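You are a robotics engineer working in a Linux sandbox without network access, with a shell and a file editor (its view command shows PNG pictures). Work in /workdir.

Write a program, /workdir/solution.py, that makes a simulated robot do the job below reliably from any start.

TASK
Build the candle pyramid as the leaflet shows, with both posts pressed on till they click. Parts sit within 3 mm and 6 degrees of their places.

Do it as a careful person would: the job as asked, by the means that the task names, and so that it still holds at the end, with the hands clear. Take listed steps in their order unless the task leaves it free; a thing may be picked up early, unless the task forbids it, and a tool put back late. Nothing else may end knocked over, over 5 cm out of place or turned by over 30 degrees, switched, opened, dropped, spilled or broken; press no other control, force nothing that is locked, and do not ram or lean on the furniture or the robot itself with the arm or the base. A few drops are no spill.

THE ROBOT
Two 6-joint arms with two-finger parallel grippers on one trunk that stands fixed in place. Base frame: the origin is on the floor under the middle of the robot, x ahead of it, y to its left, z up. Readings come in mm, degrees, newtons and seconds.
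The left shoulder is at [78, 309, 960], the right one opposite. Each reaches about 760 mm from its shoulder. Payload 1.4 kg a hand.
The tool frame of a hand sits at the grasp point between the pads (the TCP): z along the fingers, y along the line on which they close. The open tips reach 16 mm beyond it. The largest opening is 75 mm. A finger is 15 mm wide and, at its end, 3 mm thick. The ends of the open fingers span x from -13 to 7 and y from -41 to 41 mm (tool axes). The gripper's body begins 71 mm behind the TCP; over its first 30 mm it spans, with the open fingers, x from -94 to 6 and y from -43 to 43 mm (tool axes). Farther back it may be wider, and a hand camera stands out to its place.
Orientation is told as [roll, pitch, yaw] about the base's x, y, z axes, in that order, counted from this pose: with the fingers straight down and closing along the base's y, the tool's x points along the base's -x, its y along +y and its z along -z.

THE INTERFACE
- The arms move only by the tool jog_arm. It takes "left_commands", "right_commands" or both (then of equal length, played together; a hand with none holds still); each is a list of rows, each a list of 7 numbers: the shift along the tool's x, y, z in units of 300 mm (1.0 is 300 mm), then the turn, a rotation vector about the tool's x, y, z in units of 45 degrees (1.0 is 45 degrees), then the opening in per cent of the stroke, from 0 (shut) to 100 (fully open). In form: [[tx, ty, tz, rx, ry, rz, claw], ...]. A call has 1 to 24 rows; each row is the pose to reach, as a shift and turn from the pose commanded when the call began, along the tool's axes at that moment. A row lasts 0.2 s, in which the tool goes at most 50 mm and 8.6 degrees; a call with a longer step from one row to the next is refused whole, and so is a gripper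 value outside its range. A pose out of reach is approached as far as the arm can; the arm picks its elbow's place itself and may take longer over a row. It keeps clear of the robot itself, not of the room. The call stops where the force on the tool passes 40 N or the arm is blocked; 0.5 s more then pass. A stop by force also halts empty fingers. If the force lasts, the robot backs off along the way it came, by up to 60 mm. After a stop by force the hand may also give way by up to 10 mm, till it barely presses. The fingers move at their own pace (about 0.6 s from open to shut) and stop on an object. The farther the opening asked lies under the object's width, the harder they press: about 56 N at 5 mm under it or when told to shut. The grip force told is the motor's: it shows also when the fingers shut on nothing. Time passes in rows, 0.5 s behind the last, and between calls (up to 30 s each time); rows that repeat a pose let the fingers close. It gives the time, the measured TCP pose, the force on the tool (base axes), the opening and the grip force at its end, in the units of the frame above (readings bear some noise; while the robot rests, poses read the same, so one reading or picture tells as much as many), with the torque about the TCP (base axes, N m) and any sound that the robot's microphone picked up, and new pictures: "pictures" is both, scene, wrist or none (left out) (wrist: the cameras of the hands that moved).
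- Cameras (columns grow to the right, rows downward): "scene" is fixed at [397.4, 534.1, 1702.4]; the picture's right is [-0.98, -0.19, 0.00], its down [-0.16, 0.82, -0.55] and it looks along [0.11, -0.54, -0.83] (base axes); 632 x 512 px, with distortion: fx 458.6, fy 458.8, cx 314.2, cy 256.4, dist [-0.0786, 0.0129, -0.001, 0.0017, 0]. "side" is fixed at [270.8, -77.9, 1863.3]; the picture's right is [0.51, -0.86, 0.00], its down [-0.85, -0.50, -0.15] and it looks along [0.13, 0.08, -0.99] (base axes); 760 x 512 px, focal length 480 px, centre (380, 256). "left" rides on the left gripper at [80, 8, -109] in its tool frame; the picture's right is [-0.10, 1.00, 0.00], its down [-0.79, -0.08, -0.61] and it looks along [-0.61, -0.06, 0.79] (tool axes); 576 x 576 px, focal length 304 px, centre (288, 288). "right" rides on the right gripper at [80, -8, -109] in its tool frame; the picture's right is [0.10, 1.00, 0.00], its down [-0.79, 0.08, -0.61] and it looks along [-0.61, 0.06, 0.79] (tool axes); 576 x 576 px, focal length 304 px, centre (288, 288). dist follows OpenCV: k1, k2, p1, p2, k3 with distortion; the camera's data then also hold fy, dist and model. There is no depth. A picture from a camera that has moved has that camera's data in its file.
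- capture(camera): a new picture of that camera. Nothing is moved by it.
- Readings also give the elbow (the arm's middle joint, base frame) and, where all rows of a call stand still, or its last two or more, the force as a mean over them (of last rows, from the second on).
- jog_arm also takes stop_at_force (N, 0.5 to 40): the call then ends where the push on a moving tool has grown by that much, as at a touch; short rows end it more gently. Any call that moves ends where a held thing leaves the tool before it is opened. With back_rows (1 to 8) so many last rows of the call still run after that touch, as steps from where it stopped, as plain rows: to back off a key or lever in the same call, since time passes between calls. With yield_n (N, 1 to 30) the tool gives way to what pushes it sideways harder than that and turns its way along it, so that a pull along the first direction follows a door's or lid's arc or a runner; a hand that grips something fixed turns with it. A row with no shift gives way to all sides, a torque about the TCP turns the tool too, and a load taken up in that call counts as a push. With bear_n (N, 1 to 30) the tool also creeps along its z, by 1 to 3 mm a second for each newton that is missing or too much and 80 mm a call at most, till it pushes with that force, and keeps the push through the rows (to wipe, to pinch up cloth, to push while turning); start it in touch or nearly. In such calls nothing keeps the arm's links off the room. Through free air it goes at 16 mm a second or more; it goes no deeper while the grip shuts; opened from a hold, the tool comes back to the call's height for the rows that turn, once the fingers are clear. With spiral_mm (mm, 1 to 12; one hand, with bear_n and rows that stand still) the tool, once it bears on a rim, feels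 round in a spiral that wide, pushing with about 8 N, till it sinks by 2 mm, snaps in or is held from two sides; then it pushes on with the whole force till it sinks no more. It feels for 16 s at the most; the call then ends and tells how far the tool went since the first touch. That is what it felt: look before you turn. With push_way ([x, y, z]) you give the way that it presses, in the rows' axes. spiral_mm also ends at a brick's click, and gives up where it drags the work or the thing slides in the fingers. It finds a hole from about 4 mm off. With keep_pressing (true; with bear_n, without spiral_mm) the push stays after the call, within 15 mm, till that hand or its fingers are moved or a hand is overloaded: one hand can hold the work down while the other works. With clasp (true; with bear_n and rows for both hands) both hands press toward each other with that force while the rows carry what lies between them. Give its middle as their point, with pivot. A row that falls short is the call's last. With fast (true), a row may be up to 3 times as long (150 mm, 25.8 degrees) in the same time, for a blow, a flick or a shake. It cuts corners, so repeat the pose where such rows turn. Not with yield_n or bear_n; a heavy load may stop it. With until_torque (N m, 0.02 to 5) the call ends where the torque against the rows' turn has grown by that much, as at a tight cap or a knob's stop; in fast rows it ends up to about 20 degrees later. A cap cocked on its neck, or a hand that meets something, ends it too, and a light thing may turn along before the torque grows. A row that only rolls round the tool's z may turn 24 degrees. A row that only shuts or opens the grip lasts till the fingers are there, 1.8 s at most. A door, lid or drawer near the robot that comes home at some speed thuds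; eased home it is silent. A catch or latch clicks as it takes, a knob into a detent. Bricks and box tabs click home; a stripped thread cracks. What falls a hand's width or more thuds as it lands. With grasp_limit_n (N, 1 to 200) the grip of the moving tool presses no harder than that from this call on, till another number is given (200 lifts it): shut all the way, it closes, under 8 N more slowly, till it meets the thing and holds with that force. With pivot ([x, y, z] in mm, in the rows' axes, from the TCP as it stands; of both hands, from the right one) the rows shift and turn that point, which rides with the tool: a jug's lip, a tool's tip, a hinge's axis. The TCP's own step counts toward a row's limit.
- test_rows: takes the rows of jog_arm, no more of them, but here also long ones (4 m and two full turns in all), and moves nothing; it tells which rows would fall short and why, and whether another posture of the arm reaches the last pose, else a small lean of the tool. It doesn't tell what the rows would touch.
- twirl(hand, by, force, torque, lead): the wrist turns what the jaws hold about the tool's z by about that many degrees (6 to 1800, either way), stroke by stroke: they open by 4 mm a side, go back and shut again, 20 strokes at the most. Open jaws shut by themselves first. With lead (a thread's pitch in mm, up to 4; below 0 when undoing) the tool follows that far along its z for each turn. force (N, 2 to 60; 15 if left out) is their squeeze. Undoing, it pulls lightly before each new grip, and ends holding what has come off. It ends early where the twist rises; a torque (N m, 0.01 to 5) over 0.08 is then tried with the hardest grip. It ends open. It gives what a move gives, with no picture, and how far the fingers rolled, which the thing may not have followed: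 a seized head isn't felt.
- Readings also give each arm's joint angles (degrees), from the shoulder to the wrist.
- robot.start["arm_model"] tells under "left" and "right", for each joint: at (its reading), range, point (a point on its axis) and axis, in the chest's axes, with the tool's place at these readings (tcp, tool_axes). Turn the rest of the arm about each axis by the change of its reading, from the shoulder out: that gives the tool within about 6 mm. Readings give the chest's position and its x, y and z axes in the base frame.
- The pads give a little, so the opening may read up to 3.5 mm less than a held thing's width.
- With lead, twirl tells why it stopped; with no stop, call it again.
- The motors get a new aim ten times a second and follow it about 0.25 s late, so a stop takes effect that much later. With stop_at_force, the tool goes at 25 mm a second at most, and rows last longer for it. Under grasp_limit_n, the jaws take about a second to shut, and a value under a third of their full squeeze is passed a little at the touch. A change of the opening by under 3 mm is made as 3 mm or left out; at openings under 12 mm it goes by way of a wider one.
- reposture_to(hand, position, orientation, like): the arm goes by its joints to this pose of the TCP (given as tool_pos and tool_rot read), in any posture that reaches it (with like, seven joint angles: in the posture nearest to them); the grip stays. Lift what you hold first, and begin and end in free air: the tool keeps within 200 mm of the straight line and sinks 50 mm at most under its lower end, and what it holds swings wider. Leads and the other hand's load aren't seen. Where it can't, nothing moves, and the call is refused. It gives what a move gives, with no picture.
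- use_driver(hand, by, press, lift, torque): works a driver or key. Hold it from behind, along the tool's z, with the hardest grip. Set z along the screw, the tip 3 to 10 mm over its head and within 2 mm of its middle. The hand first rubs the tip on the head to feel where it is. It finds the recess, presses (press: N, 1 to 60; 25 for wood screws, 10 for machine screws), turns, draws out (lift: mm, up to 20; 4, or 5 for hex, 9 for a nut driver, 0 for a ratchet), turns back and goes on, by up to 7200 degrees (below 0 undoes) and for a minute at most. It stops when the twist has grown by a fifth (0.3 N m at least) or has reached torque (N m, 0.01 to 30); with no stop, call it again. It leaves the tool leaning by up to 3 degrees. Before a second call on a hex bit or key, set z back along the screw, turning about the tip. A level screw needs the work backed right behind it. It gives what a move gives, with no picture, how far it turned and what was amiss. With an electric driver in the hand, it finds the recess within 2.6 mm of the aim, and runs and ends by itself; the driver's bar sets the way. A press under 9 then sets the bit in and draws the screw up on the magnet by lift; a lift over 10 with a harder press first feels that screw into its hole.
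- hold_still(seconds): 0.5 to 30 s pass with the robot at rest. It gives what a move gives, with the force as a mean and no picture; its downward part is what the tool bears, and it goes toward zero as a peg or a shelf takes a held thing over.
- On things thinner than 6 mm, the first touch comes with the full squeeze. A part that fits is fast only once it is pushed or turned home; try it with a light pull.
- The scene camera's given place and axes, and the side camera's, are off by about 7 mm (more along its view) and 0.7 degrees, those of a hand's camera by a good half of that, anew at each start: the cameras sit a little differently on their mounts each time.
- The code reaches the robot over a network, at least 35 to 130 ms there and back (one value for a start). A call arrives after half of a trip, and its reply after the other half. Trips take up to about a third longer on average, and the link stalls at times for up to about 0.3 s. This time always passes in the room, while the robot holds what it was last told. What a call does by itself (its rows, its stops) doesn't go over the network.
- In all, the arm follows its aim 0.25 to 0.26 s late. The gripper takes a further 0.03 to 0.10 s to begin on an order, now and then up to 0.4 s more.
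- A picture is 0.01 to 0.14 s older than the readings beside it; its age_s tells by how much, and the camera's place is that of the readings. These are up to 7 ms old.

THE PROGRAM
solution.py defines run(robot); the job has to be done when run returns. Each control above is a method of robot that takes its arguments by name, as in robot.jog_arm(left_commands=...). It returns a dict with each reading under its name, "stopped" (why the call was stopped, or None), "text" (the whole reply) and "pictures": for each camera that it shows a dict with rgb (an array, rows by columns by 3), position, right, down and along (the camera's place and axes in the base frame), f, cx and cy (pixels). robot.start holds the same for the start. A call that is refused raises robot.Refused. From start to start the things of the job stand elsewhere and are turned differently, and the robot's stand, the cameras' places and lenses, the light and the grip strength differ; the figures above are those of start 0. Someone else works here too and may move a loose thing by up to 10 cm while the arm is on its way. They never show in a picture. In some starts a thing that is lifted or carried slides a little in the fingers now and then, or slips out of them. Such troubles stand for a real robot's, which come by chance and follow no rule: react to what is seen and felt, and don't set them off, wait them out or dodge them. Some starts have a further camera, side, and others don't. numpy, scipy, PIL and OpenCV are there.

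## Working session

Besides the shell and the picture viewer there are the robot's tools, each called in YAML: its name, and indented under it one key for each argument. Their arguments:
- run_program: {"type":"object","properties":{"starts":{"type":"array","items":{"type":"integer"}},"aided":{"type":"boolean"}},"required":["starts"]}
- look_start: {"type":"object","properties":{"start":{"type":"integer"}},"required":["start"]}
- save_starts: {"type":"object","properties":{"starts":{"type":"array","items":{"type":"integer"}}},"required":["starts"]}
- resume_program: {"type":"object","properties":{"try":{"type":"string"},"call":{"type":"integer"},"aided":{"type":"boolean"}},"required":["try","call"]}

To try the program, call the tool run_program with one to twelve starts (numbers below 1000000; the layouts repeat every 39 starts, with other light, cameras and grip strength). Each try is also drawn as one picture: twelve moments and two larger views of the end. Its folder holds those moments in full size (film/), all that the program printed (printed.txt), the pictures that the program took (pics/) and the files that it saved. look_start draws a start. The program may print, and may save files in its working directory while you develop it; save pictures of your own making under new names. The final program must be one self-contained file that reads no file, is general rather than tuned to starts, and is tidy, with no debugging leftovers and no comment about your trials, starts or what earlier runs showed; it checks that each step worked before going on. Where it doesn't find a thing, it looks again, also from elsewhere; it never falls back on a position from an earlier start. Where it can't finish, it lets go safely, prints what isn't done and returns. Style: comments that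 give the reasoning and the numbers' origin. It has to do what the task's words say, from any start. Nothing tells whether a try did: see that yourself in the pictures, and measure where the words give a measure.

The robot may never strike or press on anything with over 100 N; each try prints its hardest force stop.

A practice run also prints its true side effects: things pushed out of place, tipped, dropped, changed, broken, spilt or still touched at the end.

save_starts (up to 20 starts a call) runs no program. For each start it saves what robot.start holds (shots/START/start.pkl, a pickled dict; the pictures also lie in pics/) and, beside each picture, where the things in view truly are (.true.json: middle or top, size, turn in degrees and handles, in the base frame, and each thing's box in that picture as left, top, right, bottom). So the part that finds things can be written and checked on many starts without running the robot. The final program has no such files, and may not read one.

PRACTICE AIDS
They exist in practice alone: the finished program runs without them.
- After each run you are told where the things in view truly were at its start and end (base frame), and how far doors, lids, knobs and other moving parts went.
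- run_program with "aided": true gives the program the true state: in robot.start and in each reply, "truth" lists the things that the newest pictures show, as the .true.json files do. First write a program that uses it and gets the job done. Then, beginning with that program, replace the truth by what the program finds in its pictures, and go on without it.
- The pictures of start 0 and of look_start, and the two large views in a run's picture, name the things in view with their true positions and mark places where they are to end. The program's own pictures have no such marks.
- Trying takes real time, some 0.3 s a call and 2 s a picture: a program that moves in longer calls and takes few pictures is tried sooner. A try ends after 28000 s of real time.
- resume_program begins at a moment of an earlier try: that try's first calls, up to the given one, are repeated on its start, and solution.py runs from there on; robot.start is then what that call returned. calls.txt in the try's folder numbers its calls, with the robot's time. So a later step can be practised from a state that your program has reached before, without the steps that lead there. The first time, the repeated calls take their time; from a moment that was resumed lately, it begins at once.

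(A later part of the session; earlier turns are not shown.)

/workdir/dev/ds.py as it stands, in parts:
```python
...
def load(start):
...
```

```bash
cd /workdir; grep -h GAUGE runs/041*/trace.txt | cut -c1-120
```

```text
315 GAUGE first [2.0 -1.4 -0.0] 2.42 [3.0 -1.0] [1.0 -1.0] [1.0 -1.0]
336 GAUGE fix0.6 [0.7 1.3 -0.0] 1.52 [1.0 2.0] [0.0 1.0] [0.0 1.0]
360 GAUGE spoil [-1.9 1.7 -0.0] 2.53 [-2.0 2.0] [-1.0 1.0] [-1.0 1.0]
383 GAUGE fix1.9 [1.6 1.2 -0.0] 1.95 [2.0 1.0] [1.0 0.0] [1.0 0.0]
405 GAUGE spoil [2.0 0.8 -0.0] 2.11 [3.0 1.0] [1.0 0.0] [1.0 0.0]
427 GAUGE fix1.9 [0.7 1.5 -0.0] 1.64 [1.0 2.0] [0.0 1.0] [0.0 1.0]
398 GAUGE first [-1.5 -2.1 -0.0] 2.56 [-2.0 -2.0] [-1.0 -1.0] [-1.0 -2.0]
420 GAUGE fix1.2 [1.6 2.2 -0.0] 2.68 [1.0 2.0] [0.0 0.0] [0.0 0.0]
442 GAUGE fix0.6 [-1.7 -1.6 0.0] 2.37 [-2.0 -2.0] [-1.0 -1.0] [-1.0 -1.0]
463 GAUGE fix1.9 [1.8 2.2 -0.0] 2.88 [1.0 2.0] [0.0 0.0] [0.0 0.0]
372 GAUGE first [1.3 -1.7 -0.0] 2.14 [2.0 -2.0] [0.0 -1.0] [1.0 -1.0]
396 GAUGE spoil [1.9 -1.7 0.0] 2.50 [2.0 -1.0] [0.0 -1.0] [1.0 -1.0]
418 GAUGE fix1.9 [-0.5 2.4 0.0] 2.50 [-1.0 3.0] [0.0 1.0] [0.0 1.0]
441 GAUGE fix1.9 [1.5 -0.6 -0.0] 1.60 [2.0 0.0] [1.0 0.0] [1.0 0.0]
463 GAUGE spoil [-2.3 0.4 0.0] 2.33 [-2.0 0.0] [-1.0 0.0] [-1.0 0.0]
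485 GAUGE fix1.9 [2.3 -0.1 -0.0] 2.29 [2.0 0.0] [1.0 0.0] [1.0 0.0]
306 GAUGE first [-2.0 -0.8 -0.0] 2.18 [-2.0 -1.0] [-1.0 0.0] [-1.0 -1.0]
328 GAUGE spoil [-3.0 0.7 -0.0] 3.09 [-3.0 1.0] [-1.0 0.0] [-1.0 0.0]
350 GAUGE fix1.9 [0.6 -1.3 -0.0] 1.48 [1.0 -2.0] [0.0 -1.0] [1.0 -1.0]
372 GAUGE spoil [1.3 -2.3 -0.0] 2.66 [1.0 -3.0] [0.0 -1.0] [1.0 -1.0]
395 GAUGE fix1.9 [-0.8 1.6 0.0] 1.73 [0.0 1.0] [0.0 0.0] [0.0 1.0]
418 GAUGE spoil [1.2 -1.4 -0.0] 1.82 [2.0 -2.0] [0.0 -1.0] [1.0 -1.0]
440 GAUGE fix1.2 [1.4 0.7 -0.0] 1.56 [1.0 0.0] [0.0 0.0] [1.0 0.0]
316 GAUGE first [-1.4 -1.5 0.0] 2.05 [-1.0 -1.0] [0.0 0.0] [0.0 0.0]
339 GAUGE spoil [2.0 -1.8 -0.0] 2.74 [2.0 -2.0] [1.0 0.0] [1.0 -1.0]
363 GAUGE fix0.6 [-1.9 1.5 -0.0] 2.42 [-2.0 2.0] [0.0 1.0] [-1.0 1.0]
387 GAUGE fix0.6 [-1.5 1.3 0.0] 1.98 [-1.0 2.0] [0.0 1.0] [0.0 1.0]
410 GAUGE spoil [-1.7 2.5 0.0] 3.02 [-2.0 3.0] [-1.0 1.0] [0.0 1.0]
432 GAUGE fix0.6 [1.4 -1.7 -0.0] 2.20 [2.0 -2.0] [1.0 0.0] [1.0 -1.0]
316 GAUGE first [0.7 -1.6 -0.0] 1.76 [1.0 -1.0] [0.0 0.0] [1.0 0.0]
338 GAUGE spoil [1.2 1.7 -0.0] 2.07 [2.0 2.0] [1.0 1.0] [1.0 2.0]
361 GAUGE fix1.9 [-2.3 -0.1 -0.0] 2.28 [-2.0 -1.0] [0.0 0.0] [-1.0 0.0]
385 GAUGE fix0.6 [-1.5 -1.6 -0.0] 2.14 [-1.0 -1.0] [0.0 0.0] [-1.0 -1.0]
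407 GAUGE spoil [-2.2 -2.0 -0.0] 2.97 [-2.0 -2.0] [0.0 0.0] [-1.0 0.0]
430 GAUGE fix1.2 [1.7 1.9 -0.0] 2.60 [2.0 3.0] [1.0 1.0] [1.0 1.0]
381 GAUGE first [1.7 -1.7 -0.0] 2.39 [2.0 -2.0] [1.0 -1.0] [1.0 -1.0]
405 GAUGE fix1.9 [-2.3 1.6 0.0] 2.84 [-2.0 2.0] [-1.0 1.0] [-1.0 1.0]
431 GAUGE fix0.6 [2.0 -2.2 0.0] 2.97 [2.0 -2.0] [1.0 -1.0] [1.0 -1.0]
456 GAUGE fix1.2 [-2.6 0.7 0.0] 2.69 [-2.0 1.0] [-1.0 0.0] [-1.0 1.0]
366 GAUGE first [1.3 0.5 -0.0] 1.42 [2.0 0.0] [0.0 0.0] [1.0 0.0]
391 GAUGE spoil [1.1 2.4 -0.0] 2.63 [2.0 3.0] [1.0 0.0] [0.0 1.0]
416 GAUGE fix1.9 [1.2 -0.7 0.0] 1.33 [1.0 -1.0] [0.0 -1.0] [0.0 -1.0]
438 GAUGE spoil [1.9 1.7 0.0] 2.59 [2.0 1.0] [1.0 0.0] [1.0 0.0]
459 GAUGE fix1.9 [0.4 0.9 0.0] 1.02 [1.0 0.0] [0.0 -1.0] [0.0 0.0]
482 GAUGE spoil [1.1 -2.0 -0.0] 2.27 [2.0 -3.0] [0.0 -1.0] [1.0 -1.0]
546 GAUGE first [1.4 -2.2 -0.0] 2.58 [2.0 -3.0] [0.0 -1.0] [1.0 -1.0]
571 GAUGE fix1.2 [-1.1 2.6 0.0] 2.80 [-1.0 2.0] [-1.0 1.0] [-1.0 1.0]
596 GAUGE fix1.9 [1.5 -0.4 0.0] 1.57 [1.0 -1.0] [0.0 -1.0] [0.0 -1.0]
622 GAUGE spoil [1.2 2.4 -0.0] 2.71 [2.0 2.0] [1.0 0.0] [0.0 1.0]
645 GAUGE fix1.2 [1.7 -1.1 0.0] 2.04 [1.0 -1.0] [0.0 -1.0] [1.0 -1.0]
359 GAUGE first [-1.4 -1.8 0.0] 2.30 [-1.0 -1.0] [0.0 0.0] [0.0 0.0]
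381 GAUGE fix0.6 [1.6 1.2 -0.0] 1.99 [2.0 2.0] [1.0 1.0] [1.0 1.0]
403 GAUGE spoil [2.0 -1.2 -0.0] 2.32 [2.0 -2.0] [1.0 0.0] [1.0 0.0]
425 GAUGE fix1.2 [-2.6 -1.9 -0.0] 3.24 [-2.0 -1.0] [0.0 0.0] [-1.0 0.0]
448 GAUGE fix0.6 [-1.3 1.2 -0.0] 1.72 [-1.0 1.0] [0.0 0.0] [0.0 1.0]
347 GAUGE first [1.8 0.8 -0.0] 1.97 [2.0 1.0] [1.0 0.0] [1.0 1.0]
375 GAUGE spoil [1.0 2.1 0.0] 2.34 [2.0 2.0] [1.0 1.0] [1.0 1.0]
397 GAUGE fix1.9 [-1.8 -1.8 -0.0] 2.55 [-2.0 -2.0] [-1.0 0.0] [-1.0 -1.0]
419 GAUGE fix0.6 [2.0 1.0 -0.0] 2.21 [2.0 1.0] [1.0 0.0] [1.0 1.0]
443 GAUGE fix1.9 [-1.6 -1.8 -0.0] 2.35 [-2.0 -2.0] [0.0 0.0] [-1.0 -1.0]
```

```bash
cd /workdir; cat src/20_arm.py
```

```text
# --------------------------------------------------------------------------------------------
# The arms
# --------------------------------------------------------------------------------------------

# Link lengths and joint ranges are those of robot.start["arm_model"]; the ranges are cut by the
# few degrees that an aim has to lie ahead of a joint, and so that the elbow never locks straight.
WRIST_TO_TOOL = turn("y", 90) @ shift(44, 0, 166.3)
UPPER_ARM, FOREARM = 264.0, np.hypot(245, 60)
LOWEST = np.array([-140, -80, 30, -84, 7, -113])
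HIGHEST = np.array([165, 110, 168, 84, 173, 113])
# Per joint, in degrees, measured by moving it slowly to and fro: how far the aim must lead before
# friction lets the link go, the middle of that band against the arm's weight, and how far the
# motor, whose angle is what is read, runs ahead of the link in the gears' play.
FRICTION = np.array([0.5, 1.35, 1.1, 1.2, 0.92, 0.75])
BALANCE = np.array([0, -0.15, -0.4, 0, 0, 0])
PLAY = np.array([0.25, 0.08, 0.04, 0.06, 0.06, 0.08])
TRAIL = np.array([0.35, 0, 0.4, 1, 1, 0.85])  # rows by which the joints trail the shoulder
SAG = np.array([0.7, 0.35, 0.45])  # degrees that the lifting joints give with the arm stretched out
STIFFNESS = np.array([80, 80, 80, 10, 10, 10])  # N m per radian, from torque readings against lead
STROKE = 75.0  # the gripper's largest opening
# One stage of a run-in, about 8.5 mm down, and four sets of joints that may steer it: the shoulder
# alone, and with one, two or three joints of the wrist.
RUN_IN = np.array([0, 1.1, 0, -0.8, 0.6, 0.4])
SHOULDER, PLUMB, STEERING, TURNING = np.array([[0, 1, 0, 0, 0, 0], [0, 1, 0, 1, 0, 0],
                                               [0, 1, 0, 1, 1, 0], [0, 1, 0, 1, 1, 1]])


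class Hitch(Exception):
    """A step did not work as planned; the caller may look again and try anew."""


def links(sign, q):
    """Poses of the elbow, the wrist and the tool; sign is 1 for the left arm, -1 for the right."""
    q = np.moveaxis(np.asarray(q, float), -1, 0)
    elbow = (shift(60, 300 * sign, 960) @ turn("z", -sign * q[0]) @ shift(20) @ turn("y", q[1])
             @ shift(z=UPPER_ARM) @ turn("y", q[2] - 90))
    wrist = elbow @ shift(245, 0, 60) @ turn("y", q[3])
    tool = wrist @ shift(74) @ turn("z", sign * (q[4] - 90)) @ turn("x", -sign * q[5])
    return elbow, wrist, tool @ WRIST_TO_TOOL


def angles(sign, tool):
    """The inverse of links(). A pose that is too far away yields a straight elbow."""
    flange = tool @ inv(WRIST_TO_TOOL)
    centre = flange[..., :3, 3] - [60, 300 * sign, 960]
    swing = bearing(centre)
    flange = turn("z", -swing) @ flange
    pitch = np.arctan2(-flange[..., 2, 0], flange[..., 0, 0])
    sweep = np.degrees(np.arcsin(np.clip(flange[..., 1, 0], -1, 1)))
    rest = turn("z", -sweep) @ turn("y", -np.degrees(pitch)) @ flange
    roll = np.degrees(np.arctan2(rest[..., 2, 1], rest[..., 1, 1]))
    out = np.hypot(centre[..., 0], centre[..., 1]) - 20 - 74 * np.cos(pitch)
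    up = centre[..., 2] + 74 * np.sin(pitch)
    bend = np.arccos(np.clip(
        (out ** 2 + up ** 2 - UPPER_ARM ** 2 - FOREARM ** 2) / (2 * UPPER_ARM * FOREARM), -1, 1))
    shoulder = np.degrees(np.arctan2(out, up) - np.arctan2(FOREARM * np.sin(bend),
                                                           UPPER_ARM + FOREARM * np.cos(bend)))
    elbow = np.degrees(bend + np.arctan2(60, 245))
    return np.stack([-sign * swing, shoulder, elbow, np.degrees(pitch) - shoulder - elbow + 90,
                     90 + sign * sweep, -sign * roll], -1)


def joint_errors(flaws, q):
    """How far the links truly stand from their readings: six zero errors, and a sag of the three
    lifting joints that grows with the reach of the weight they carry. The reaches are weighted
    by the links' rough masses, and scaled to about 1 with the arm stretched out."""
    upper, fore, hand = np.moveaxis(np.radians(np.cumsum(q[..., 1:4], -1) - [0, 90, 90]), -1, 0)
    hand = np.cos(hand) * (74 + 70 * np.sin(np.radians(q[..., 4])))
    fore = 1.25 * (245 * np.cos(fore) + 60 * np.sin(fore)) + hand
    upper = 1.6 * UPPER_ARM * np.sin(upper) + fore
    errors = flaws[:6] + np.zeros_like(q)
    errors[..., 1:4] += flaws[6:9] * np.stack([upper / 800, fore / 400, hand / 150], -1)
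    return errors


class Arm:
    """One arm. Poses are true ones, as far as the calibration knows; q holds the links' angles as
    the robot counts them, and aim the angles that the motors were last told."""

    def __init__(self, robot, side):
        self.robot, self.side, self.partner = robot, side, None
        self.sign = 1 if side == "left" else -1
        self.flaws, self.trunk = np.r_[np.zeros(6), SAG], np.eye(4)
        self.grey = np.array([0.05, -0.12])  # the table's usual hue, till it has been measured
        self.claw, self.sounds = 100.0, ""
        self.load = self.hold = self.grip = None  # what is held, how, and its pose in the hand
        self.note(robot.start, stopped=True)
        self.astray = True  # whether the robot's own aim may differ from this one
        self.mount = self.given_mount = (inv(links(self.sign, self.aim)[2])
                                         @ camera_pose(robot.start["pictures"][side]))

    def note(self, reply, stopped=False):
        """Takes in the readings. After a stop, the aim is at or near the pose that is read."""
        roll, pitch, yaw = reply[self.side + "_tool_rot"]
        self.note_pose(shift(*reply[self.side + "_tool_pos"]) @ turn("z", yaw) @ turn("y", pitch)
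                       @ turn("x", roll) @ FINGERS_DOWN, stopped)
        self.width = reply[self.side + "_width"]
        self.sounds += reply.get("heard", "")

    def note_pose(self, read, stopped=False):
        """A motor that is pulled by its aim has taken up the play on that side."""
        motors = angles(self.sign, read)
        if stopped:
            self.aim = motors
        self.q = motors - PLAY * np.tanh((self.aim - motors) / 0.4)

    @property
    def tool(self):
        return self.links(self.q)[2]

    def links(self, q):
        return [self.trunk @ link for link in links(self.sign, q + joint_errors(self.flaws, q))]

    def angles(self, tool):
        """Angles that put the tool at a pose, and whether the joints allow them."""
        true = angles(self.sign, inv(self.trunk) @ tool)
        q = true - joint_errors(self.flaws, true - joint_errors(self.flaws, true))
        return q, ((q > LOWEST) & (q < HIGHEST)).all(-1) & (true[..., 2] > 20)

    def send(self, aims, **options):
        """Plays joint aims as rows, each counted from the aim at the start of its call."""
        for first in range(0, len(aims), 24):
            batch = np.array(aims[first:first + 24])
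            steps = inv(links(self.sign, self.aim)[2]) @ links(self.sign, batch)[2]
            turns = Rotation.from_matrix(steps[:, :3, :3]).as_rotvec(degrees=True)
            rows = np.c_[steps[:, :3, 3] / 300, turns / 45, np.full(len(batch), self.claw)]
            try:
                reply = self.robot.jog_arm(**{self.side + "_commands": rows.tolist()}, **options)
            except self.robot.Refused as refusal:
                raise Hitch(f"the {self.side} arm refused a move: {refusal}") from refusal
            self.aim = batch[-1]
            trouble = reply["stopped"] or ("out of reach" in reply["text"] and "out of reach")
            for arm in self, self.partner:  # a stop resets the aims of both
                arm.note(reply, bool(trouble))
                if trouble or arm.astray:
                    arm.restate()
            if self.load and self.width < 1:
                self.load, trouble = None, f"the {self.load.kind.name} has slipped out"
            if trouble:
                raise Hitch(f"the {self.side} arm stopped: {trouble}")

    def restate(self):
        """Tells the robot the aim outright, as rows alone would carry a difference on for good."""
        pose, self.astray = links(self.sign, self.aim)[2] @ inv(FINGERS_DOWN), True
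        orientation = Rotation.from_matrix(pose[:3, :3]).as_euler("xyz", degrees=True)
        with suppress(self.robot.Refused):
            reply = self.robot.reposture_to(
                hand=self.side, position=pose[:3, 3].tolist(), orientation=orientation.tolist(),
                like=np.insert(self.aim, 2, 0).tolist())  # the third of seven joints is a dummy
            self.astray = bool(reply["stopped"])
            self.note(reply, self.astray)

    def rows_between(self, start, end, pace, ahead=0):
        """Steps of at most pace mm; a degree counts as 5.5 mm, as in a row's limits. A long move
        starts and ends gently, so that the soft arm does not swing. Each joint is told its way so
        many rows ahead."""
        count = 1
        while True:
            parts = np.minimum((np.arange(1, count + 1)[:, None] + ahead) / count, 1)
            path = start + (end - start) * (parts if count < 5 else np.sin(parts * np.pi / 2) ** 2)
            tools = links(self.sign, np.r_[[start], path])[2]
            steps = inv(tools[:-1]) @ tools[1:]
            degrees = max(np.degrees(Rotation.from_matrix(steps[:, :3, :3]).magnitude()).max(),
                          abs(np.diff(np.r_[[start], path], axis=0)).max())
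            longest = max(norm(steps[:, :3, 3], axis=1).max(), 5.5 * degrees)
            if longest <= pace:
                return list(path)
            count += 1

    def follow(self, path, pace, rest=0):
        """Moves the links through a list of angles, good to a few mm. Each joint's aim runs ahead
        by most of its friction, and the move first waits for the joints that have to turn back.
        In a fast move the joints that trail the others are also told their way earlier."""
        aims, last, lead = [self.aim], self.q, self.aim - self.q
        for q in path:
            way = np.sign(q - last) * (abs(q - last) > 0.1)
            needed = 0.8 * way * FRICTION + BALANCE
            lead, before = np.where(way * (needed - lead) > 0, needed, lead), lead
            if len(aims) == 1 and abs(lead - before).max() > 0.6:
                aims += self.rows_between(self.aim, last + lead, 40)
                aims += aims[-1:] * (pace < 20)
            aims += self.rows_between(aims[-1], q + lead, pace, TRAIL * (pace >= 20))
            last = q
        self.send(aims[1:] + aims[-1:] * rest)

    def closest(self, tool):
        """The angles that come closest to a pose, using a part of the reserve that the planned
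        limits leave. A degree counts as a mm, so the hand leans before it leaves its way."""
        q, bounds = self.angles(tool)[0], (LOWEST - 3, HIGHEST + 3)
        if (q == np.clip(q, *bounds)).all():
            return q
        best = least_squares(lambda q: gap(self.links(q)[2], tool, tool[:3, 3]),
                             np.clip(q, *bounds), bounds=bounds)
        if norm(best.fun) > 12:
            raise Hitch(f"the {self.side} arm cannot reach along a line")
        return best.x

    def slide(self, goal, pace=10):
        """Goes straight to a pose, by way of postures about 15 mm apart."""
        start = self.tool
        step = gap(start, goal, start[:3, 3])
        count = 1 + int(max(norm(step[:3]) / 15, norm(step[3:]) / 6))
        self.follow([self.closest(nudged(start, step * part, start[:3, 3]))
                     for part in np.arange(1, count + 1) / count], pace)

    def relax(self):
        """Takes the strain off whatever the hand is holding."""
        self.send(self.rows_between(self.aim, self.q + BALANCE, 25))

    def rates(self, point):
        """Shift of a point (tool frame) and turn of the tool per degree of each joint."""
        tools = self.links(self.q + np.eye(7, 6, -1) / 100)[2]
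        return np.transpose([gap(tools[0], t, carry(tools[0], point)) * 100 for t in tools[1:]])

    def before(self, goal, stages, steering=STEERING):
        """The posture from which so many stages of descend() lead to a pose."""
        return self.angles(goal)[0] - stages * RUN_IN * steering

    def wind_up(self, goal, stages, steering):
        """Goes to that posture."""
        self.slide(self.links(self.before(goal, stages, steering))[2], 12)

    def descend(self, goal, point, stages=1, steering=STEERING, newtons=0):
        """Takes the next of the stages that bring a point (tool frame) to its place at a goal pose.

        A joint that turns back has to cross its friction band, whose width is known only to some
        mm at the tool, while one that goes on keeps its lead and follows within about 1 mm. So as
        few joints as possible steer, each in one direction, and the others are left at rest."""
        # Yaw matters for the bar alone, where a degree is 1.2 mm at the posts.
        weights = np.array([1, 1, 1, 0, 0, 1.2 * steering[5]])
        rates = weights[:, None] * self.rates(point) * steering
        error = weights * gap(self.tool, goal, carry(self.tool, point))
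        step = np.linalg.solve(rates.T @ rates + 0.06 * np.eye(6), rates.T @ error) / stages
        way = np.sign(step) * (abs(step) > 0.08)
        # A joint that is under way shows its true friction, which is blended with the usual one.
        taut = way * (self.aim - self.q - BALANCE) / FRICTION
        lead = way * FRICTION * np.where((taut > 0.4) & (taut < 1.7), (1 + taut) / 2, 1) + BALANCE
        self.send(np.linspace(self.aim, self.q + step + lead + self.strain(point, newtons), 5)[1:])

    def strain(self, point, newtons):
        """The leads with which a point (tool frame) pushes straight down. The joints are springs of
        unlike stiffness: an aim straight below would fold the wrist and shove the work away."""
        return np.degrees(np.degrees(-newtons * self.rates(point)[2] / 1000) / STIFFNESS)

    def press(self, point, newtons):
        """Pushes down for half a second. The robot may end a hard push as blocked; whether it was
        enough is for the caller to hear."""
        rest = self.q + self.strain(point, 2)
        ramp = self.rows_between(rest, self.q + self.strain(point, newtons), 42)
        with suppress(Hitch):
            self.send([rest, *ramp, ramp[-1], ramp[-1], *ramp[-2::-1], rest])

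    def set_width(self, width):
        self.claw = float(np.clip(width / STROKE * 100, 0, 100))
        self.send([self.aim])

    def squeeze(self, newtons):
        """Under 8 N the fingers shut slowly, so a round thing that they meet off its middle is
        only pushed aside, not shot away. The full force comes after that."""
        self.claw = 0.0
        for limit in (7, newtons):
            self.send([self.aim] * 2, grasp_limit_n=limit)


def camera_pose(picture):
    """The camera's pose: x to the picture's right, y down it, z along the view."""
    pose = shift(*picture["position"])
    pose[:3, :3] = Rotation.from_matrix(
        np.transpose([picture["right"], picture["down"], picture["along"]])).as_matrix()
    return pose
```

```bash
sleep 420; cat /tmp/n1.txt /tmp/n2.txt; ls /tmp/nb_*
```

```text
043_start391 172 
043_start412 172 
043_start428 172 
043_start393 172 
043_start407 172 
043_start415 172 
043_start417 172 
/tmp/nb_043_start391.pkl
/tmp/nb_043_start393.pkl
/tmp/nb_043_start407.pkl
/tmp/nb_043_start412.pkl
/tmp/nb_043_start415.pkl
/tmp/nb_043_start417.pkl
/tmp/nb_043_start428.pkl
```

```bash
sleep 120; cd /workdir/dev; cat > nb2.py <<'E'
import glob,pickle,collections
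A=[x for f in sorted(glob.glob('/tmp/nb_*.pkl')) for x in pickle.load(open(f,'rb'))]
C=collections.Counter((x[2],x[4],x[5]) for x in A)
for k in sorted({k[:2] for k in C}): print(k,{r:C[(*k,r)] for r in (True,None,False)})
for x in A:
    if x[5] is False: print(x[0][9:],*x[1:5],x[6])
E
python nb2.py | cut -c1-130 | head -120
```

```text
('A', 'bar') {True: 16, None: 0, False: 0}
('A', 'candle') {True: 68, None: 149, False: 5}
('A', 'cup') {True: 397, None: 111, False: 2}
('A', 'post') {True: 57, None: 0, False: 0}
('A', 'singer') {True: 214, None: 47, False: 0}
('A', 'spindle') {True: 3, None: 5, False: 0}
('A', 'turntable') {True: 89, None: 16, False: 0}
('B', 'singer') {True: 187, None: 46, False: 1}
('B', 'turntable') {True: 62, None: 16, False: 0}
391 342 A cup cup [0.5 1.4 2.9] 1.75 0.72 138
391 754 A post candle [3.6 -0.5 1.8] 0.55 0.62 110
394 622 A post candle [-0.2 -0.5 3.2] 0.85 0.63 71
400 481 A singer cup [2.3 -0.6 2.7] 0.60 0.49 152
400 765 A bar candle [-2.9 2.4 1.9] 3.50 0.62 116
415 867 A post candle [1.0 -1.7 2.9] 0.80 0.65 114
415 905 B bar singer [-2.5 3.9 -0.9] 0.79 0.58 151 turn ['8', '0.55']
428 724 A bar candle [1.5 1.1 3.2] 0.96 0.73 106
```

```bash
cd /workdir; for r in runs/043_start*; do tail -22 $r/trace.txt | grep sits | awk -v r=${r:14} '{n=$NF; if (n<60 && $3!="post") s=s" "$3"("n")"} END{print r, s}'; done; tail -22 runs/043_start412/trace.txt; cat dev/rec.py | head -80; cat dev/build.py
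```

```text
391  fan(0) candle(51) candle(50)
393  fan(5) candle(43)
394 
400  fan(0)
405 
407  candle(44) cup(47)
412  fan(0) spindle(54)
415  fan(0) candle(50)
417  fan(26) candle(49)
428  fan(45) candle(50)
754   track 0.58
754   gauge [-2.1 -0.6 233.2] 0.72 138 139
765   turn -4 1.19
765   track 0.58
765   sits turntable [0.3 0.3 0.3] 0.09 0.62 206
765   sits fan [-0.0 -0.2 0.5] 0.89 0.00 0
765   sits post [0.1 -0.0 -0.2] 0.05 0.58 317
765   sits post [-0.4 0.2 -0.8] 1.04 0.62 143
765   sits spindle [0.3 0.5 -2.4] 0.83 0.75 54
765   sits candle [0.7 0.7 -0.0] 1.22 0.63 84
765   sits candle [0.7 0.5 0.6] 0.71 0.63 100
765   sits candle [0.2 0.4 0.1] 0.96 0.62 101
765   sits candle [-0.6 -0.2 0.0] 0.54 0.67 100
765   sits bar [-0.2 0.1 0.1] 0.16 0.62 107
765   sits singer [-1.0 -0.0 0.4] 0.70 0.59 225
765   sits singer [0.8 0.0 0.7] 0.22 0.72 346
765   sits singer [0.3 0.7 0.7] 0.41 0.62 342
765   sits cup [1.2 -0.0 -0.2] 2.15 0.55 187
765   sits cup [-0.1 0.1 -0.3] 1.05 0.59 225
765   sits cup [0.8 0.3 -0.4] 0.96 0.55 246
765   sits cup [0.2 -0.6 -0.1] 0.90 0.55 183
770 JUDGE worst 2.2 2 turned post unseen


# ---- dev harness: record every call and reply ----
import pickle as _pickle, traceback as _tb, time as _time, zlib as _zlib, base64 as _b64
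class _Rec:
    def __init__(s, robot):
        s._r = robot; s.start = robot.start; s.Refused = robot.Refused; s.log = [('start', {}, s._pack(robot.start))]
    def _pack(s, r):
        r = dict(r, real=_time.time(), cpu=_time.process_time())
        if r.get('pictures'):
            r['pictures'] = {k: dict(v, rgb=None if 'log' in vars(s) else cv2.imencode('.png', v['rgb'])[1]) for k, v in r['pictures'].items() if k in ('left', 'right')}
        return r
    def __getattr__(s, name):
        f = getattr(s._r, name)
        def call(**kw):
            try: r = f(**kw)
            except s.Refused as e:
                s.log.append((name, kw, dict(refused=str(e)))); raise
            s.log.append((name, kw, s._pack(r))); return r
        return call
_run = run
EXTRA, TRACE, STATES, _R = [], [], {}, []
def judge(T):
    N = lambda n: [t for t in T if t['name'] == n]
    if not N('pyramid base'): return 'no base in truth'
    b = N('pyramid base')[0]; B = shift(*b['centre'][:2], 740) @ turn('z', b['yaw'] + 90); tt = N('turntable')
    seats = {'brass candle cup': [(*r, 35.5) for r in RINGS], 'pyramid candle': [(*r, 71.5) for r in RINGS], 'turntable': [(0, 0, 48)],
             'turned post': [(*p, 107) for p in POST_PEGS], 'cross bar': [(0, 0, 181)], 'spindle': [(0, 0, 138)], 'fan wheel': [(0, 0, 232)], 'carol singer': [0] * 3}
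    out = []; worst = 0
    for n, S in seats.items():
        if len(N(n)) < len(S): out.append('%d %s unseen' % (len(S) - len(N(n)), n))
        for t in N(n):
            p = carry(inv(B), t['centre'])
            e = np.hypot(np.hypot(*p[:2]) - 33, p[2] - 61) if n == 'carol singer' else norm(np.array(S) - p, axis=1).min()
            if e > 3 or t['tilt'] > 5: out.append('BAD %s off %.0f tilt %d' % (n, e, t['tilt']))
            else: worst = max(worst, e)
    return 'worst %.1f ' % worst + '; '.join(out)
def _one_thread():
    import ctypes
    cv2.setNumThreads(1)
        for n in ('scipy_openblas_set_num_threads64_', 'scipy_openblas_set_num_threads', 'openblas_set_num_threads64_', 'openblas_set_num_threads'):
            with suppress(Exception): getattr(ctypes.CDLL(p), n)(1)
def run(robot):
    np.set_printoptions(precision=1, suppress=True, linewidth=200)
    _one_thread(); r = _Rec(robot); t = _time.time(); c = _time.process_time(); _R[:] = [r]; r.t0 = t
    try: _run(r)
    except Exception: print(_tb.format_exc()[-400:]); TRACE.append(_tb.format_exc())
    finally:
        if 'truth' in robot.start:
            try: trace('JUDGE', judge(r.capture(camera='scene')['truth'])); print(TRACE[-1][:150])
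            except Exception: print(_tb.format_exc()[-300:])
        _pickle.dump(r.log, open('log.pkl', 'wb')); _pickle.dump(STATES, open('states.pkl', 'wb')); open('trace.txt', 'w').write('\n'.join(TRACE) + '\n')
        print('calls', len(r.log), 'pics', sum(n == 'capture' for n, _, _ in r.log), 'real %.0f cpu %.0f' % (_time.time() - t, _time.process_time() - c))

def _fmt(x):
    if isinstance(x, (float, np.floating)): return '%.2f' % x
    if isinstance(x, np.ndarray) and x.dtype.kind == 'f': return '[' + ' '.join('%.1f' % v for v in x.ravel()) + ']'
    if isinstance(x, (list, tuple)): return '(' + ' '.join(map(_fmt, x)) + ')'
    return str(x)
def trace(*a):
    TRACE.append('%d ' % (len(_R[0].log) - 1 if _R else 0) + ' '.join(map(_fmt, a)))
def load_state(robot, blob):
    S = _pickle.loads(_zlib.decompress(_b64.b85decode(blob) if isinstance(blob, str) else blob))
    b = Builder.__new__(Builder); b.robot = robot; b.floor, b.room = S['floor'].astype(float), S['room'].astype(float)
    kinds = {(k.name, k.height): k for k in [BASE, *PARTS, *HOLDERS.values()]}
    b.things = [Thing(kinds.get(t[:2]) or next(k for k in kinds.values() if k.name == t[0]), t[2]) for t in S['things']]; b.base = b.things[0]
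    for t, r in zip(b.things, S['things']): t.score, t.host, t.seat = r[3], None if r[4] is None else b.things[r[4]], r[5]
    b.arms = []
    for d, l in zip(S['arms'], S['loads']):
        a = Arm.__new__(Arm); a.sounds, a.astray = '', False; vars(a).update(d); a.robot = robot; a.load = None if l is None else b.things[l]; b.arms.append(a)
    b.arms[0].partner, b.arms[1].partner = b.arms[::-1]
    b.vacated = []
    b.wall, b.back = b.base.pose[1, 3] - 615, np.inf; b.call0 = S['call']; b.unknown, b.tours, b.handled, b.aimed, b.failed = 0, 1, None, np.eye(4), []
    for k, v in S.get('more', {}).items(): setattr(b, k, v)
    return b
def checkpoint(b, seat):
    idx = {id(t): i for i, t in enumerate(b.things)}; n = len(b.robot.log) - 1
    trace('==', seat and seat[0].name, 'call', n + getattr(b, 'call0', 0))
    late = _R and 't0' in vars(_R[0]) and (_time.time() - _R[0].t0 > LIMIT[0] or sum('HITCH' in t for t in TRACE) > LIMIT[1])
"""build.py dev [exp/file.py] [RUN:CALL] | final | lib: concatenates src/*.py (+ experiment + recorder) into solution.py"""
import sys,glob,os,re
os.chdir('/workdir')
src=''.join(open(f).read() for f in sorted(glob.glob('src/*.py')))
open('dev/sol.py','w').write(src+open('dev/rec.py').read())
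a=sys.argv[1:]
if a==['lib']: sys.exit()
if a!=['final']:
    for f in [f for f in a if ':' in f]:
        import pickle,zlib,base64
        run,n=f.split(':');d=sorted(glob.glob('runs/'+run+'*'),key=len)[0];S=pickle.load(open(d+'/states.pkl','rb'))[int(n)]
        src+='\nSTATE = '+repr(base64.b85encode(S).decode())+'\n';print('resume',d,'at call',pickle.loads(zlib.decompress(S))['call'])
        src=src.replace('builder = Builder(robot)','builder = load_state(robot, STATE)').replace('        builder.prepare()\n','')
    src+=''.join('\n'+open(f).read() for f in a if f.endswith('.py'))+open('dev/rec.py').read()
else: src=re.sub(r'(?m)^ *(trace|checkpoint)\(.*\n','',src).rstrip()+'\n'
open('solution.py','w').write(src)
print(len(src.split('\n')),'lines')
```

```bash
cd /workdir; cat dev/g499.py; cat src/40_vision.py; ls runs/046_start499/pics | grep png | sed -n 60,110p | tr '\n' ' '
```

```text
import os;os.environ['OPENBLAS_NUM_THREADS']='1'
from sol import *
import json,pickle,glob,sys
from replay import draw
import sol
from data import sheet
np.set_printoptions(precision=1,suppress=True,linewidth=200)
d='/workdir/runs/046_start499/pics/'
class R: start=pickle.load(open('/workdir/shots/31/start.pkl','rb'))
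arms=[Arm(R,s) for s in('left','right')]
def pic(n):
    f=glob.glob(d+f'{n:03d}_*.png')[0];c=json.load(open(f[:-3]+'json'));c['rgb']=cv2.imread(f)[...,::-1];a=arms['right' in f.split('/')[-1]]
    a.note_pose(camera_pose(c)@inv(a.given_mount),True);a.width=17;return Picture(a,c,[a],[])
ims=[]
for n in (345,349,352,363):
    p=pic(n);base=Thing(BASE,shift(521,10,740)@turn('z',-1));tt=Thing(TURNTABLE,shift(521,10,768))
    snap([p],tt,[],16);fit([p],[tt],[resting(tt,20,20,4)],[],(8,6,4,3,2,1))
    best=max(range(0,120,3),key=lambda y:snap([p],Thing(TURNTABLE,tt.pose@turn('z',y)),[],0));tt.pose=tt.pose@turn('z',best)
    fit([p],[tt],[resting(tt,5,5,3)],[],(3,2,1,1))
    S=[Thing(SINGER,tt.pose@shift(*g,6.6)) for g in SINGER_PEGS]
    tool=p.arm.tool;print(n,'tt',tt.score,tt.pose[:3,3],bearing(tt.pose[:,0]),'tilt',lean(tool@FINGERS_DOWN),'rot',Rotation.from_matrix((tool@inv(FINGERS_DOWN))[:3,:3]).as_euler('xyz',degrees=True))
    for s in S: print('   singer foot in tool',carry(inv(tool),s.pose[:3,3]),'top',carry(inv(tool)@s.pose,(0,0,52)))
    if n==352:
        held=min(S,key=lambda s:norm(carry(inv(tool),s.pose[:3,3])[:2]))
        for dz in (0,-8,-16,-20):
            for w in (17,24,30,36,44):
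                h=np.concatenate(hand_spheres(w));print(dz,w,[round((s.distance(carry(shift(z=dz)@tool,h[:,:3]))-h[:,3]).min(),1) for s in S if s is not held],end=' | ')
            print()
    ims.append(draw(sol,p,[tt]+S,[],tt,400,40))
sheet(ims,4,'/workdir/v/x.png')


# --------------------------------------------------------------------------------------------
# Pictures, and fitting outlines to them
# --------------------------------------------------------------------------------------------

def sample(image, pixels):
    """Values between the pixels of an image that is stored in thousandths."""
    return cv2.remap(image, pixels.astype(np.float32), None, cv2.INTER_LINEAR,
                     borderMode=cv2.BORDER_REPLICATE) * np.float32(1e-3)


class Picture:
    """A hand camera's picture. Its pose starts as the arm's calibration has it. covers are further
    groups of spheres that move with the arms and hide what is behind them."""

    def __init__(self, arm, raw, arms, covers):
        self.arm, self.covers, self.focal = arm, covers, raw["f"]
        self.centre = np.array([raw["cx"], raw["cy"]]) - 0.5
        self.postures = {each: (each.q.copy(), each.width) for each in arms}
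        # The square root evens out the contrast of edges in light and in shadow.
        tone = cv2.GaussianBlur(np.sqrt(raw["rgb"].astype(np.float32) + 4), (0, 0), 0.6)
        across, down = (cv2.Sobel(tone, -1, *order) / 8 for order in ((1, 0), (0, 1)))
        # Edge strength with its doubled direction, so that both polarities count alike.
        grain = cv2.GaussianBlur(np.dstack([(across ** 2 - down ** 2).sum(2),
                                            (2 * across * down).sum(2)]), (0, 0), 0.8)
        grain /= norm(grain, axis=2, keepdims=True) + 0.06
        self.tone, self.grain = np.int16(1000 * tone), np.int16(1000 * grain)
        self.refresh()

    def reckoned(self):
        """The camera's pose by the arm's readings and its calibration."""
        return self.arm.links(self.postures[self.arm][0])[2] @ self.arm.mount

    def refresh(self):
        """Takes over the latest calibration, and masks what the arms cover, with some to spare."""
        self.pose = self.reckoned()
        self.masked = np.zeros(self.tone.shape[:2], np.uint8)
        groups = [arm_spheres(arm, *posture)[:4 if arm is self.arm else None]
                  for arm, posture in self.postures.items()]
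        for centres, radii in chain(*groups, self.covers):
            corners = (centres[:, None] + (1.25 * radii + 1.2)[:, None, None]
                       * (circle(1, 8) @ self.pose[:3, :3].T)).reshape(-1, 3)
            pixels, depths = self.project(corners)
            if (depths > 15).sum() > 2:
                hull = cv2.convexHull(pixels[depths > 15].round().astype(np.int32))
                cv2.fillConvexPoly(self.masked, hull, 1)

    def project(self, points):
        """The points' pixels and depths."""
        local = (points - self.pose[:3, 3]) @ self.pose[:3, :3]
        pixels = local[..., :2] / np.maximum(local[..., 2:], 1) * self.focal + self.centre
        return pixels, local[..., 2]

    def shows(self, points, things=()):
        """Which points are in the picture and not behind the robot or one of some things."""
        pixels, depths = self.project(points)
        shown = (depths > 30) & ((pixels > 4) & (pixels < len(self.tone) - 5)).all(1)
        shown[shown] = self.masked[tuple(pixels[shown].round().astype(int).T[::-1])] == 0
        shown &= ~behind_slab(points, self.pose[:3, 3], 6)
        for thing in things:
            shown[shown] = ~thing.hides(points[shown], self.pose[:3, 3])
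        return shown

    def edges(self, thing, others):
        """A thing's visible edge points: places, pixels, normals in the picture, and the rates at
        which a shift in space moves them along these normals."""
        eye = self.pose[:3, 3]
        points, tangents = thing.kind.outline(carry(inv(thing.pose), eye))
        points, tangents = carry(thing.pose, points), tangents @ thing.pose[:3, :3].T
        way = (thing.middle() - eye) / norm(thing.middle() - eye)
        shown = self.shows(points, [thing] + [
            other for other in others if other is not thing
            and norm(np.cross(other.middle() - eye, way)) < other.extent() + thing.extent()])
        points, tangents = points[shown], tangents[shown]
        pixels, depths = self.project(points)
        planes = np.cross(points - eye, tangents)
        planes /= norm(planes @ self.pose[:3, :2], axis=1, keepdims=True) + 1e-9
        return points, pixels, planes @ self.pose[:3, :2], planes * self.focal / depths[:, None]

    def search(self, pixels, normals, spread):
        """For each point the offset of the likeliest edge along its normal, and its weight. The
        search goes in half pixels, out to 2.5 times the expected error, which is spread."""
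        offsets = np.arange(-int(5 * spread + 4), int(5 * spread + 5)) / 2
        line = pixels[:, None] + normals[:, None] * offsets[:, None]
        sideways = normals[:, None, ::-1] * [1, -1]
        tones = sum(sample(self.tone, line + side * sideways) for side in (-1, 0, 1)) / 3
        slopes = norm(tones[:, 3:] - tones[:, :-3], axis=2) / 1.5
        before, slope, after = slopes[:, :-2], slopes[:, 1:-1], slopes[:, 2:]
        peak = (slope >= before) & (slope > after)
        places = offsets[2:-3] + 0.25 + 0.25 * peak * (before - after) / np.minimum(
            before - 2 * slope + after, -1e-6)
        merits = peak * slope * np.exp(-0.5 * (places / spread) ** 2)
        best = np.arange(len(pixels)), merits.argmax(1)
        strength = (peak * slope)[best] ** 2
        return places[best], strength / (strength + 0.25)


def fit(pictures, things, movers, others, spreads=(3, 2, 1.5, 1, 1)):
    """Moves things and cameras till the things' outlines lie on the pictures' edges.

    Each mover is (members, frame, sigmas): its members move as one, and sigmas say how far it may
    be off along and about the frame's axes. There is one round for each of the spreads (pixels).
    Each thing is told how many points of its outline were seen, and as its score the share of them
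    that meet an edge: 0.5 to 0.8 in a true fit, as some edges lack contrast, and 0.2 by chance."""
    prior = np.concatenate([sigmas for _, _, sigmas in movers]).astype(float) ** -2
    frames, total = [frame for _, frame, _ in movers], np.zeros(len(prior))
    for spread in spreads:
        rows, offsets, weights, owners = [], [], [], []
        for picture in pictures:
            for number, thing in enumerate(things):
                points, pixels, normals, rates = picture.edges(thing, others)
                if len(points):
                    offset, weight = picture.search(pixels, normals, spread)
                    rows.append(np.hstack([
                        ((thing in members) - (picture in members)) * np.c_[
                            rates @ frame[:3, :3],
                            np.radians(np.cross(points - frame[:3, 3], rates)) @ frame[:3, :3]]
                        for (members, _, _), frame in zip(movers, frames)]))
                    offsets.append(offset)
                    weights.append(weight)
                    owners.append(np.full(len(points), number))
        if not rows:
            for thing in things:
                thing.score, thing.seen = 0.0, 0
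            return
        rows, offsets, weights, owners = map(np.concatenate, (rows, offsets, weights, owners))
        step = np.zeros(len(prior))
        for _ in range(5):  # least squares, in which edges that disagree lose their weight
            trust = weights / (1 + ((offsets - rows @ step) / (0.4 * spread)) ** 2) / spread ** 2
            step = np.linalg.solve(rows.T @ (rows * trust[:, None]) + np.diag(prior),
                                   rows.T @ (trust * offsets) - prior * total)
        total += step
        for index, (members, _, _) in enumerate(movers):
            moved = frames[index] @ nudged(np.eye(4), step[6 * index:6 * index + 6], np.zeros(3))
            for member in members:
                member.pose = moved @ inv(frames[index]) @ member.pose
            frames[index] = moved
    hits = weights * (abs(offsets - rows @ step) < 0.8)
    for number, thing in enumerate(things):
        thing.seen = (owners == number).sum()
        thing.score = hits[owners == number].sum() / (thing.seen + 10)


def snap(pictures, thing, others, steps=8, levels=(0,), plane=np.eye(4)):
    """Shifts a thing over the ground, or another plane, to where its outline best meets edges of
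    the same direction. This reaches farther than fit(). Returns the mean agreement."""
    views = [(picture, *picture.edges(thing, others)[1:]) for picture in pictures]
    distance = min(norm(picture.pose[:3, 3] - thing.middle()) for picture in pictures)
    shifts = np.arange(-steps, steps + 1) * distance / 180  # 1.7 pixels, the width of an edge
    grid = np.stack(np.meshgrid(shifts, shifts, levels), -1).reshape(-1, 3) @ plane[:3, :3].T
    sums, count = np.zeros(len(grid)), 10
    for picture, pixels, normals, _ in views:
        if len(pixels):
            moves = picture.project(thing.middle() + grid)[0] - picture.project(thing.middle())[0]
            doubled = np.c_[normals[:, 0] ** 2 - normals[:, 1] ** 2, 2 * normals.prod(1)]
            alike = (sample(picture.grain, pixels + moves[:, None]) * doubled).sum(2)
            sums, count = sums + np.maximum(alike, 0).sum(1), count + len(pixels)
    best = np.argmax(sums - 1e-3 * norm(grid, axis=1))
    thing.pose = shift(*grid[best]) @ thing.pose
    return sums[best] / count
195_right.png 199_left.png 200_right.png 202_left.png 203_right.png 211_left.png 212_right.png 219_left.png 222_left.png 232_left.png 233_right.png 236_left.png 237_right.png 239_left.png 240_right.png 249_left.png 250_right.png 256_right.png 259_right.png 269_right.png 270_left.png 273_right.png 274_left.png 276_right.png 277_left.png 286_right.png 287_left.png 294_right.png 297_right.png 307_right.png 308_left.png 311_right.png 312_left.png 314_right.png 315_left.png 325_right.png 326_left.png 332_right.png 335_right.png 345_right.png 346_left.png 349_right.png 350_left.png 352_right.png 353_left.png 363_right.png 364_left.png 370_right.png 373_right.png 383_right.png 384_left.png 
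```

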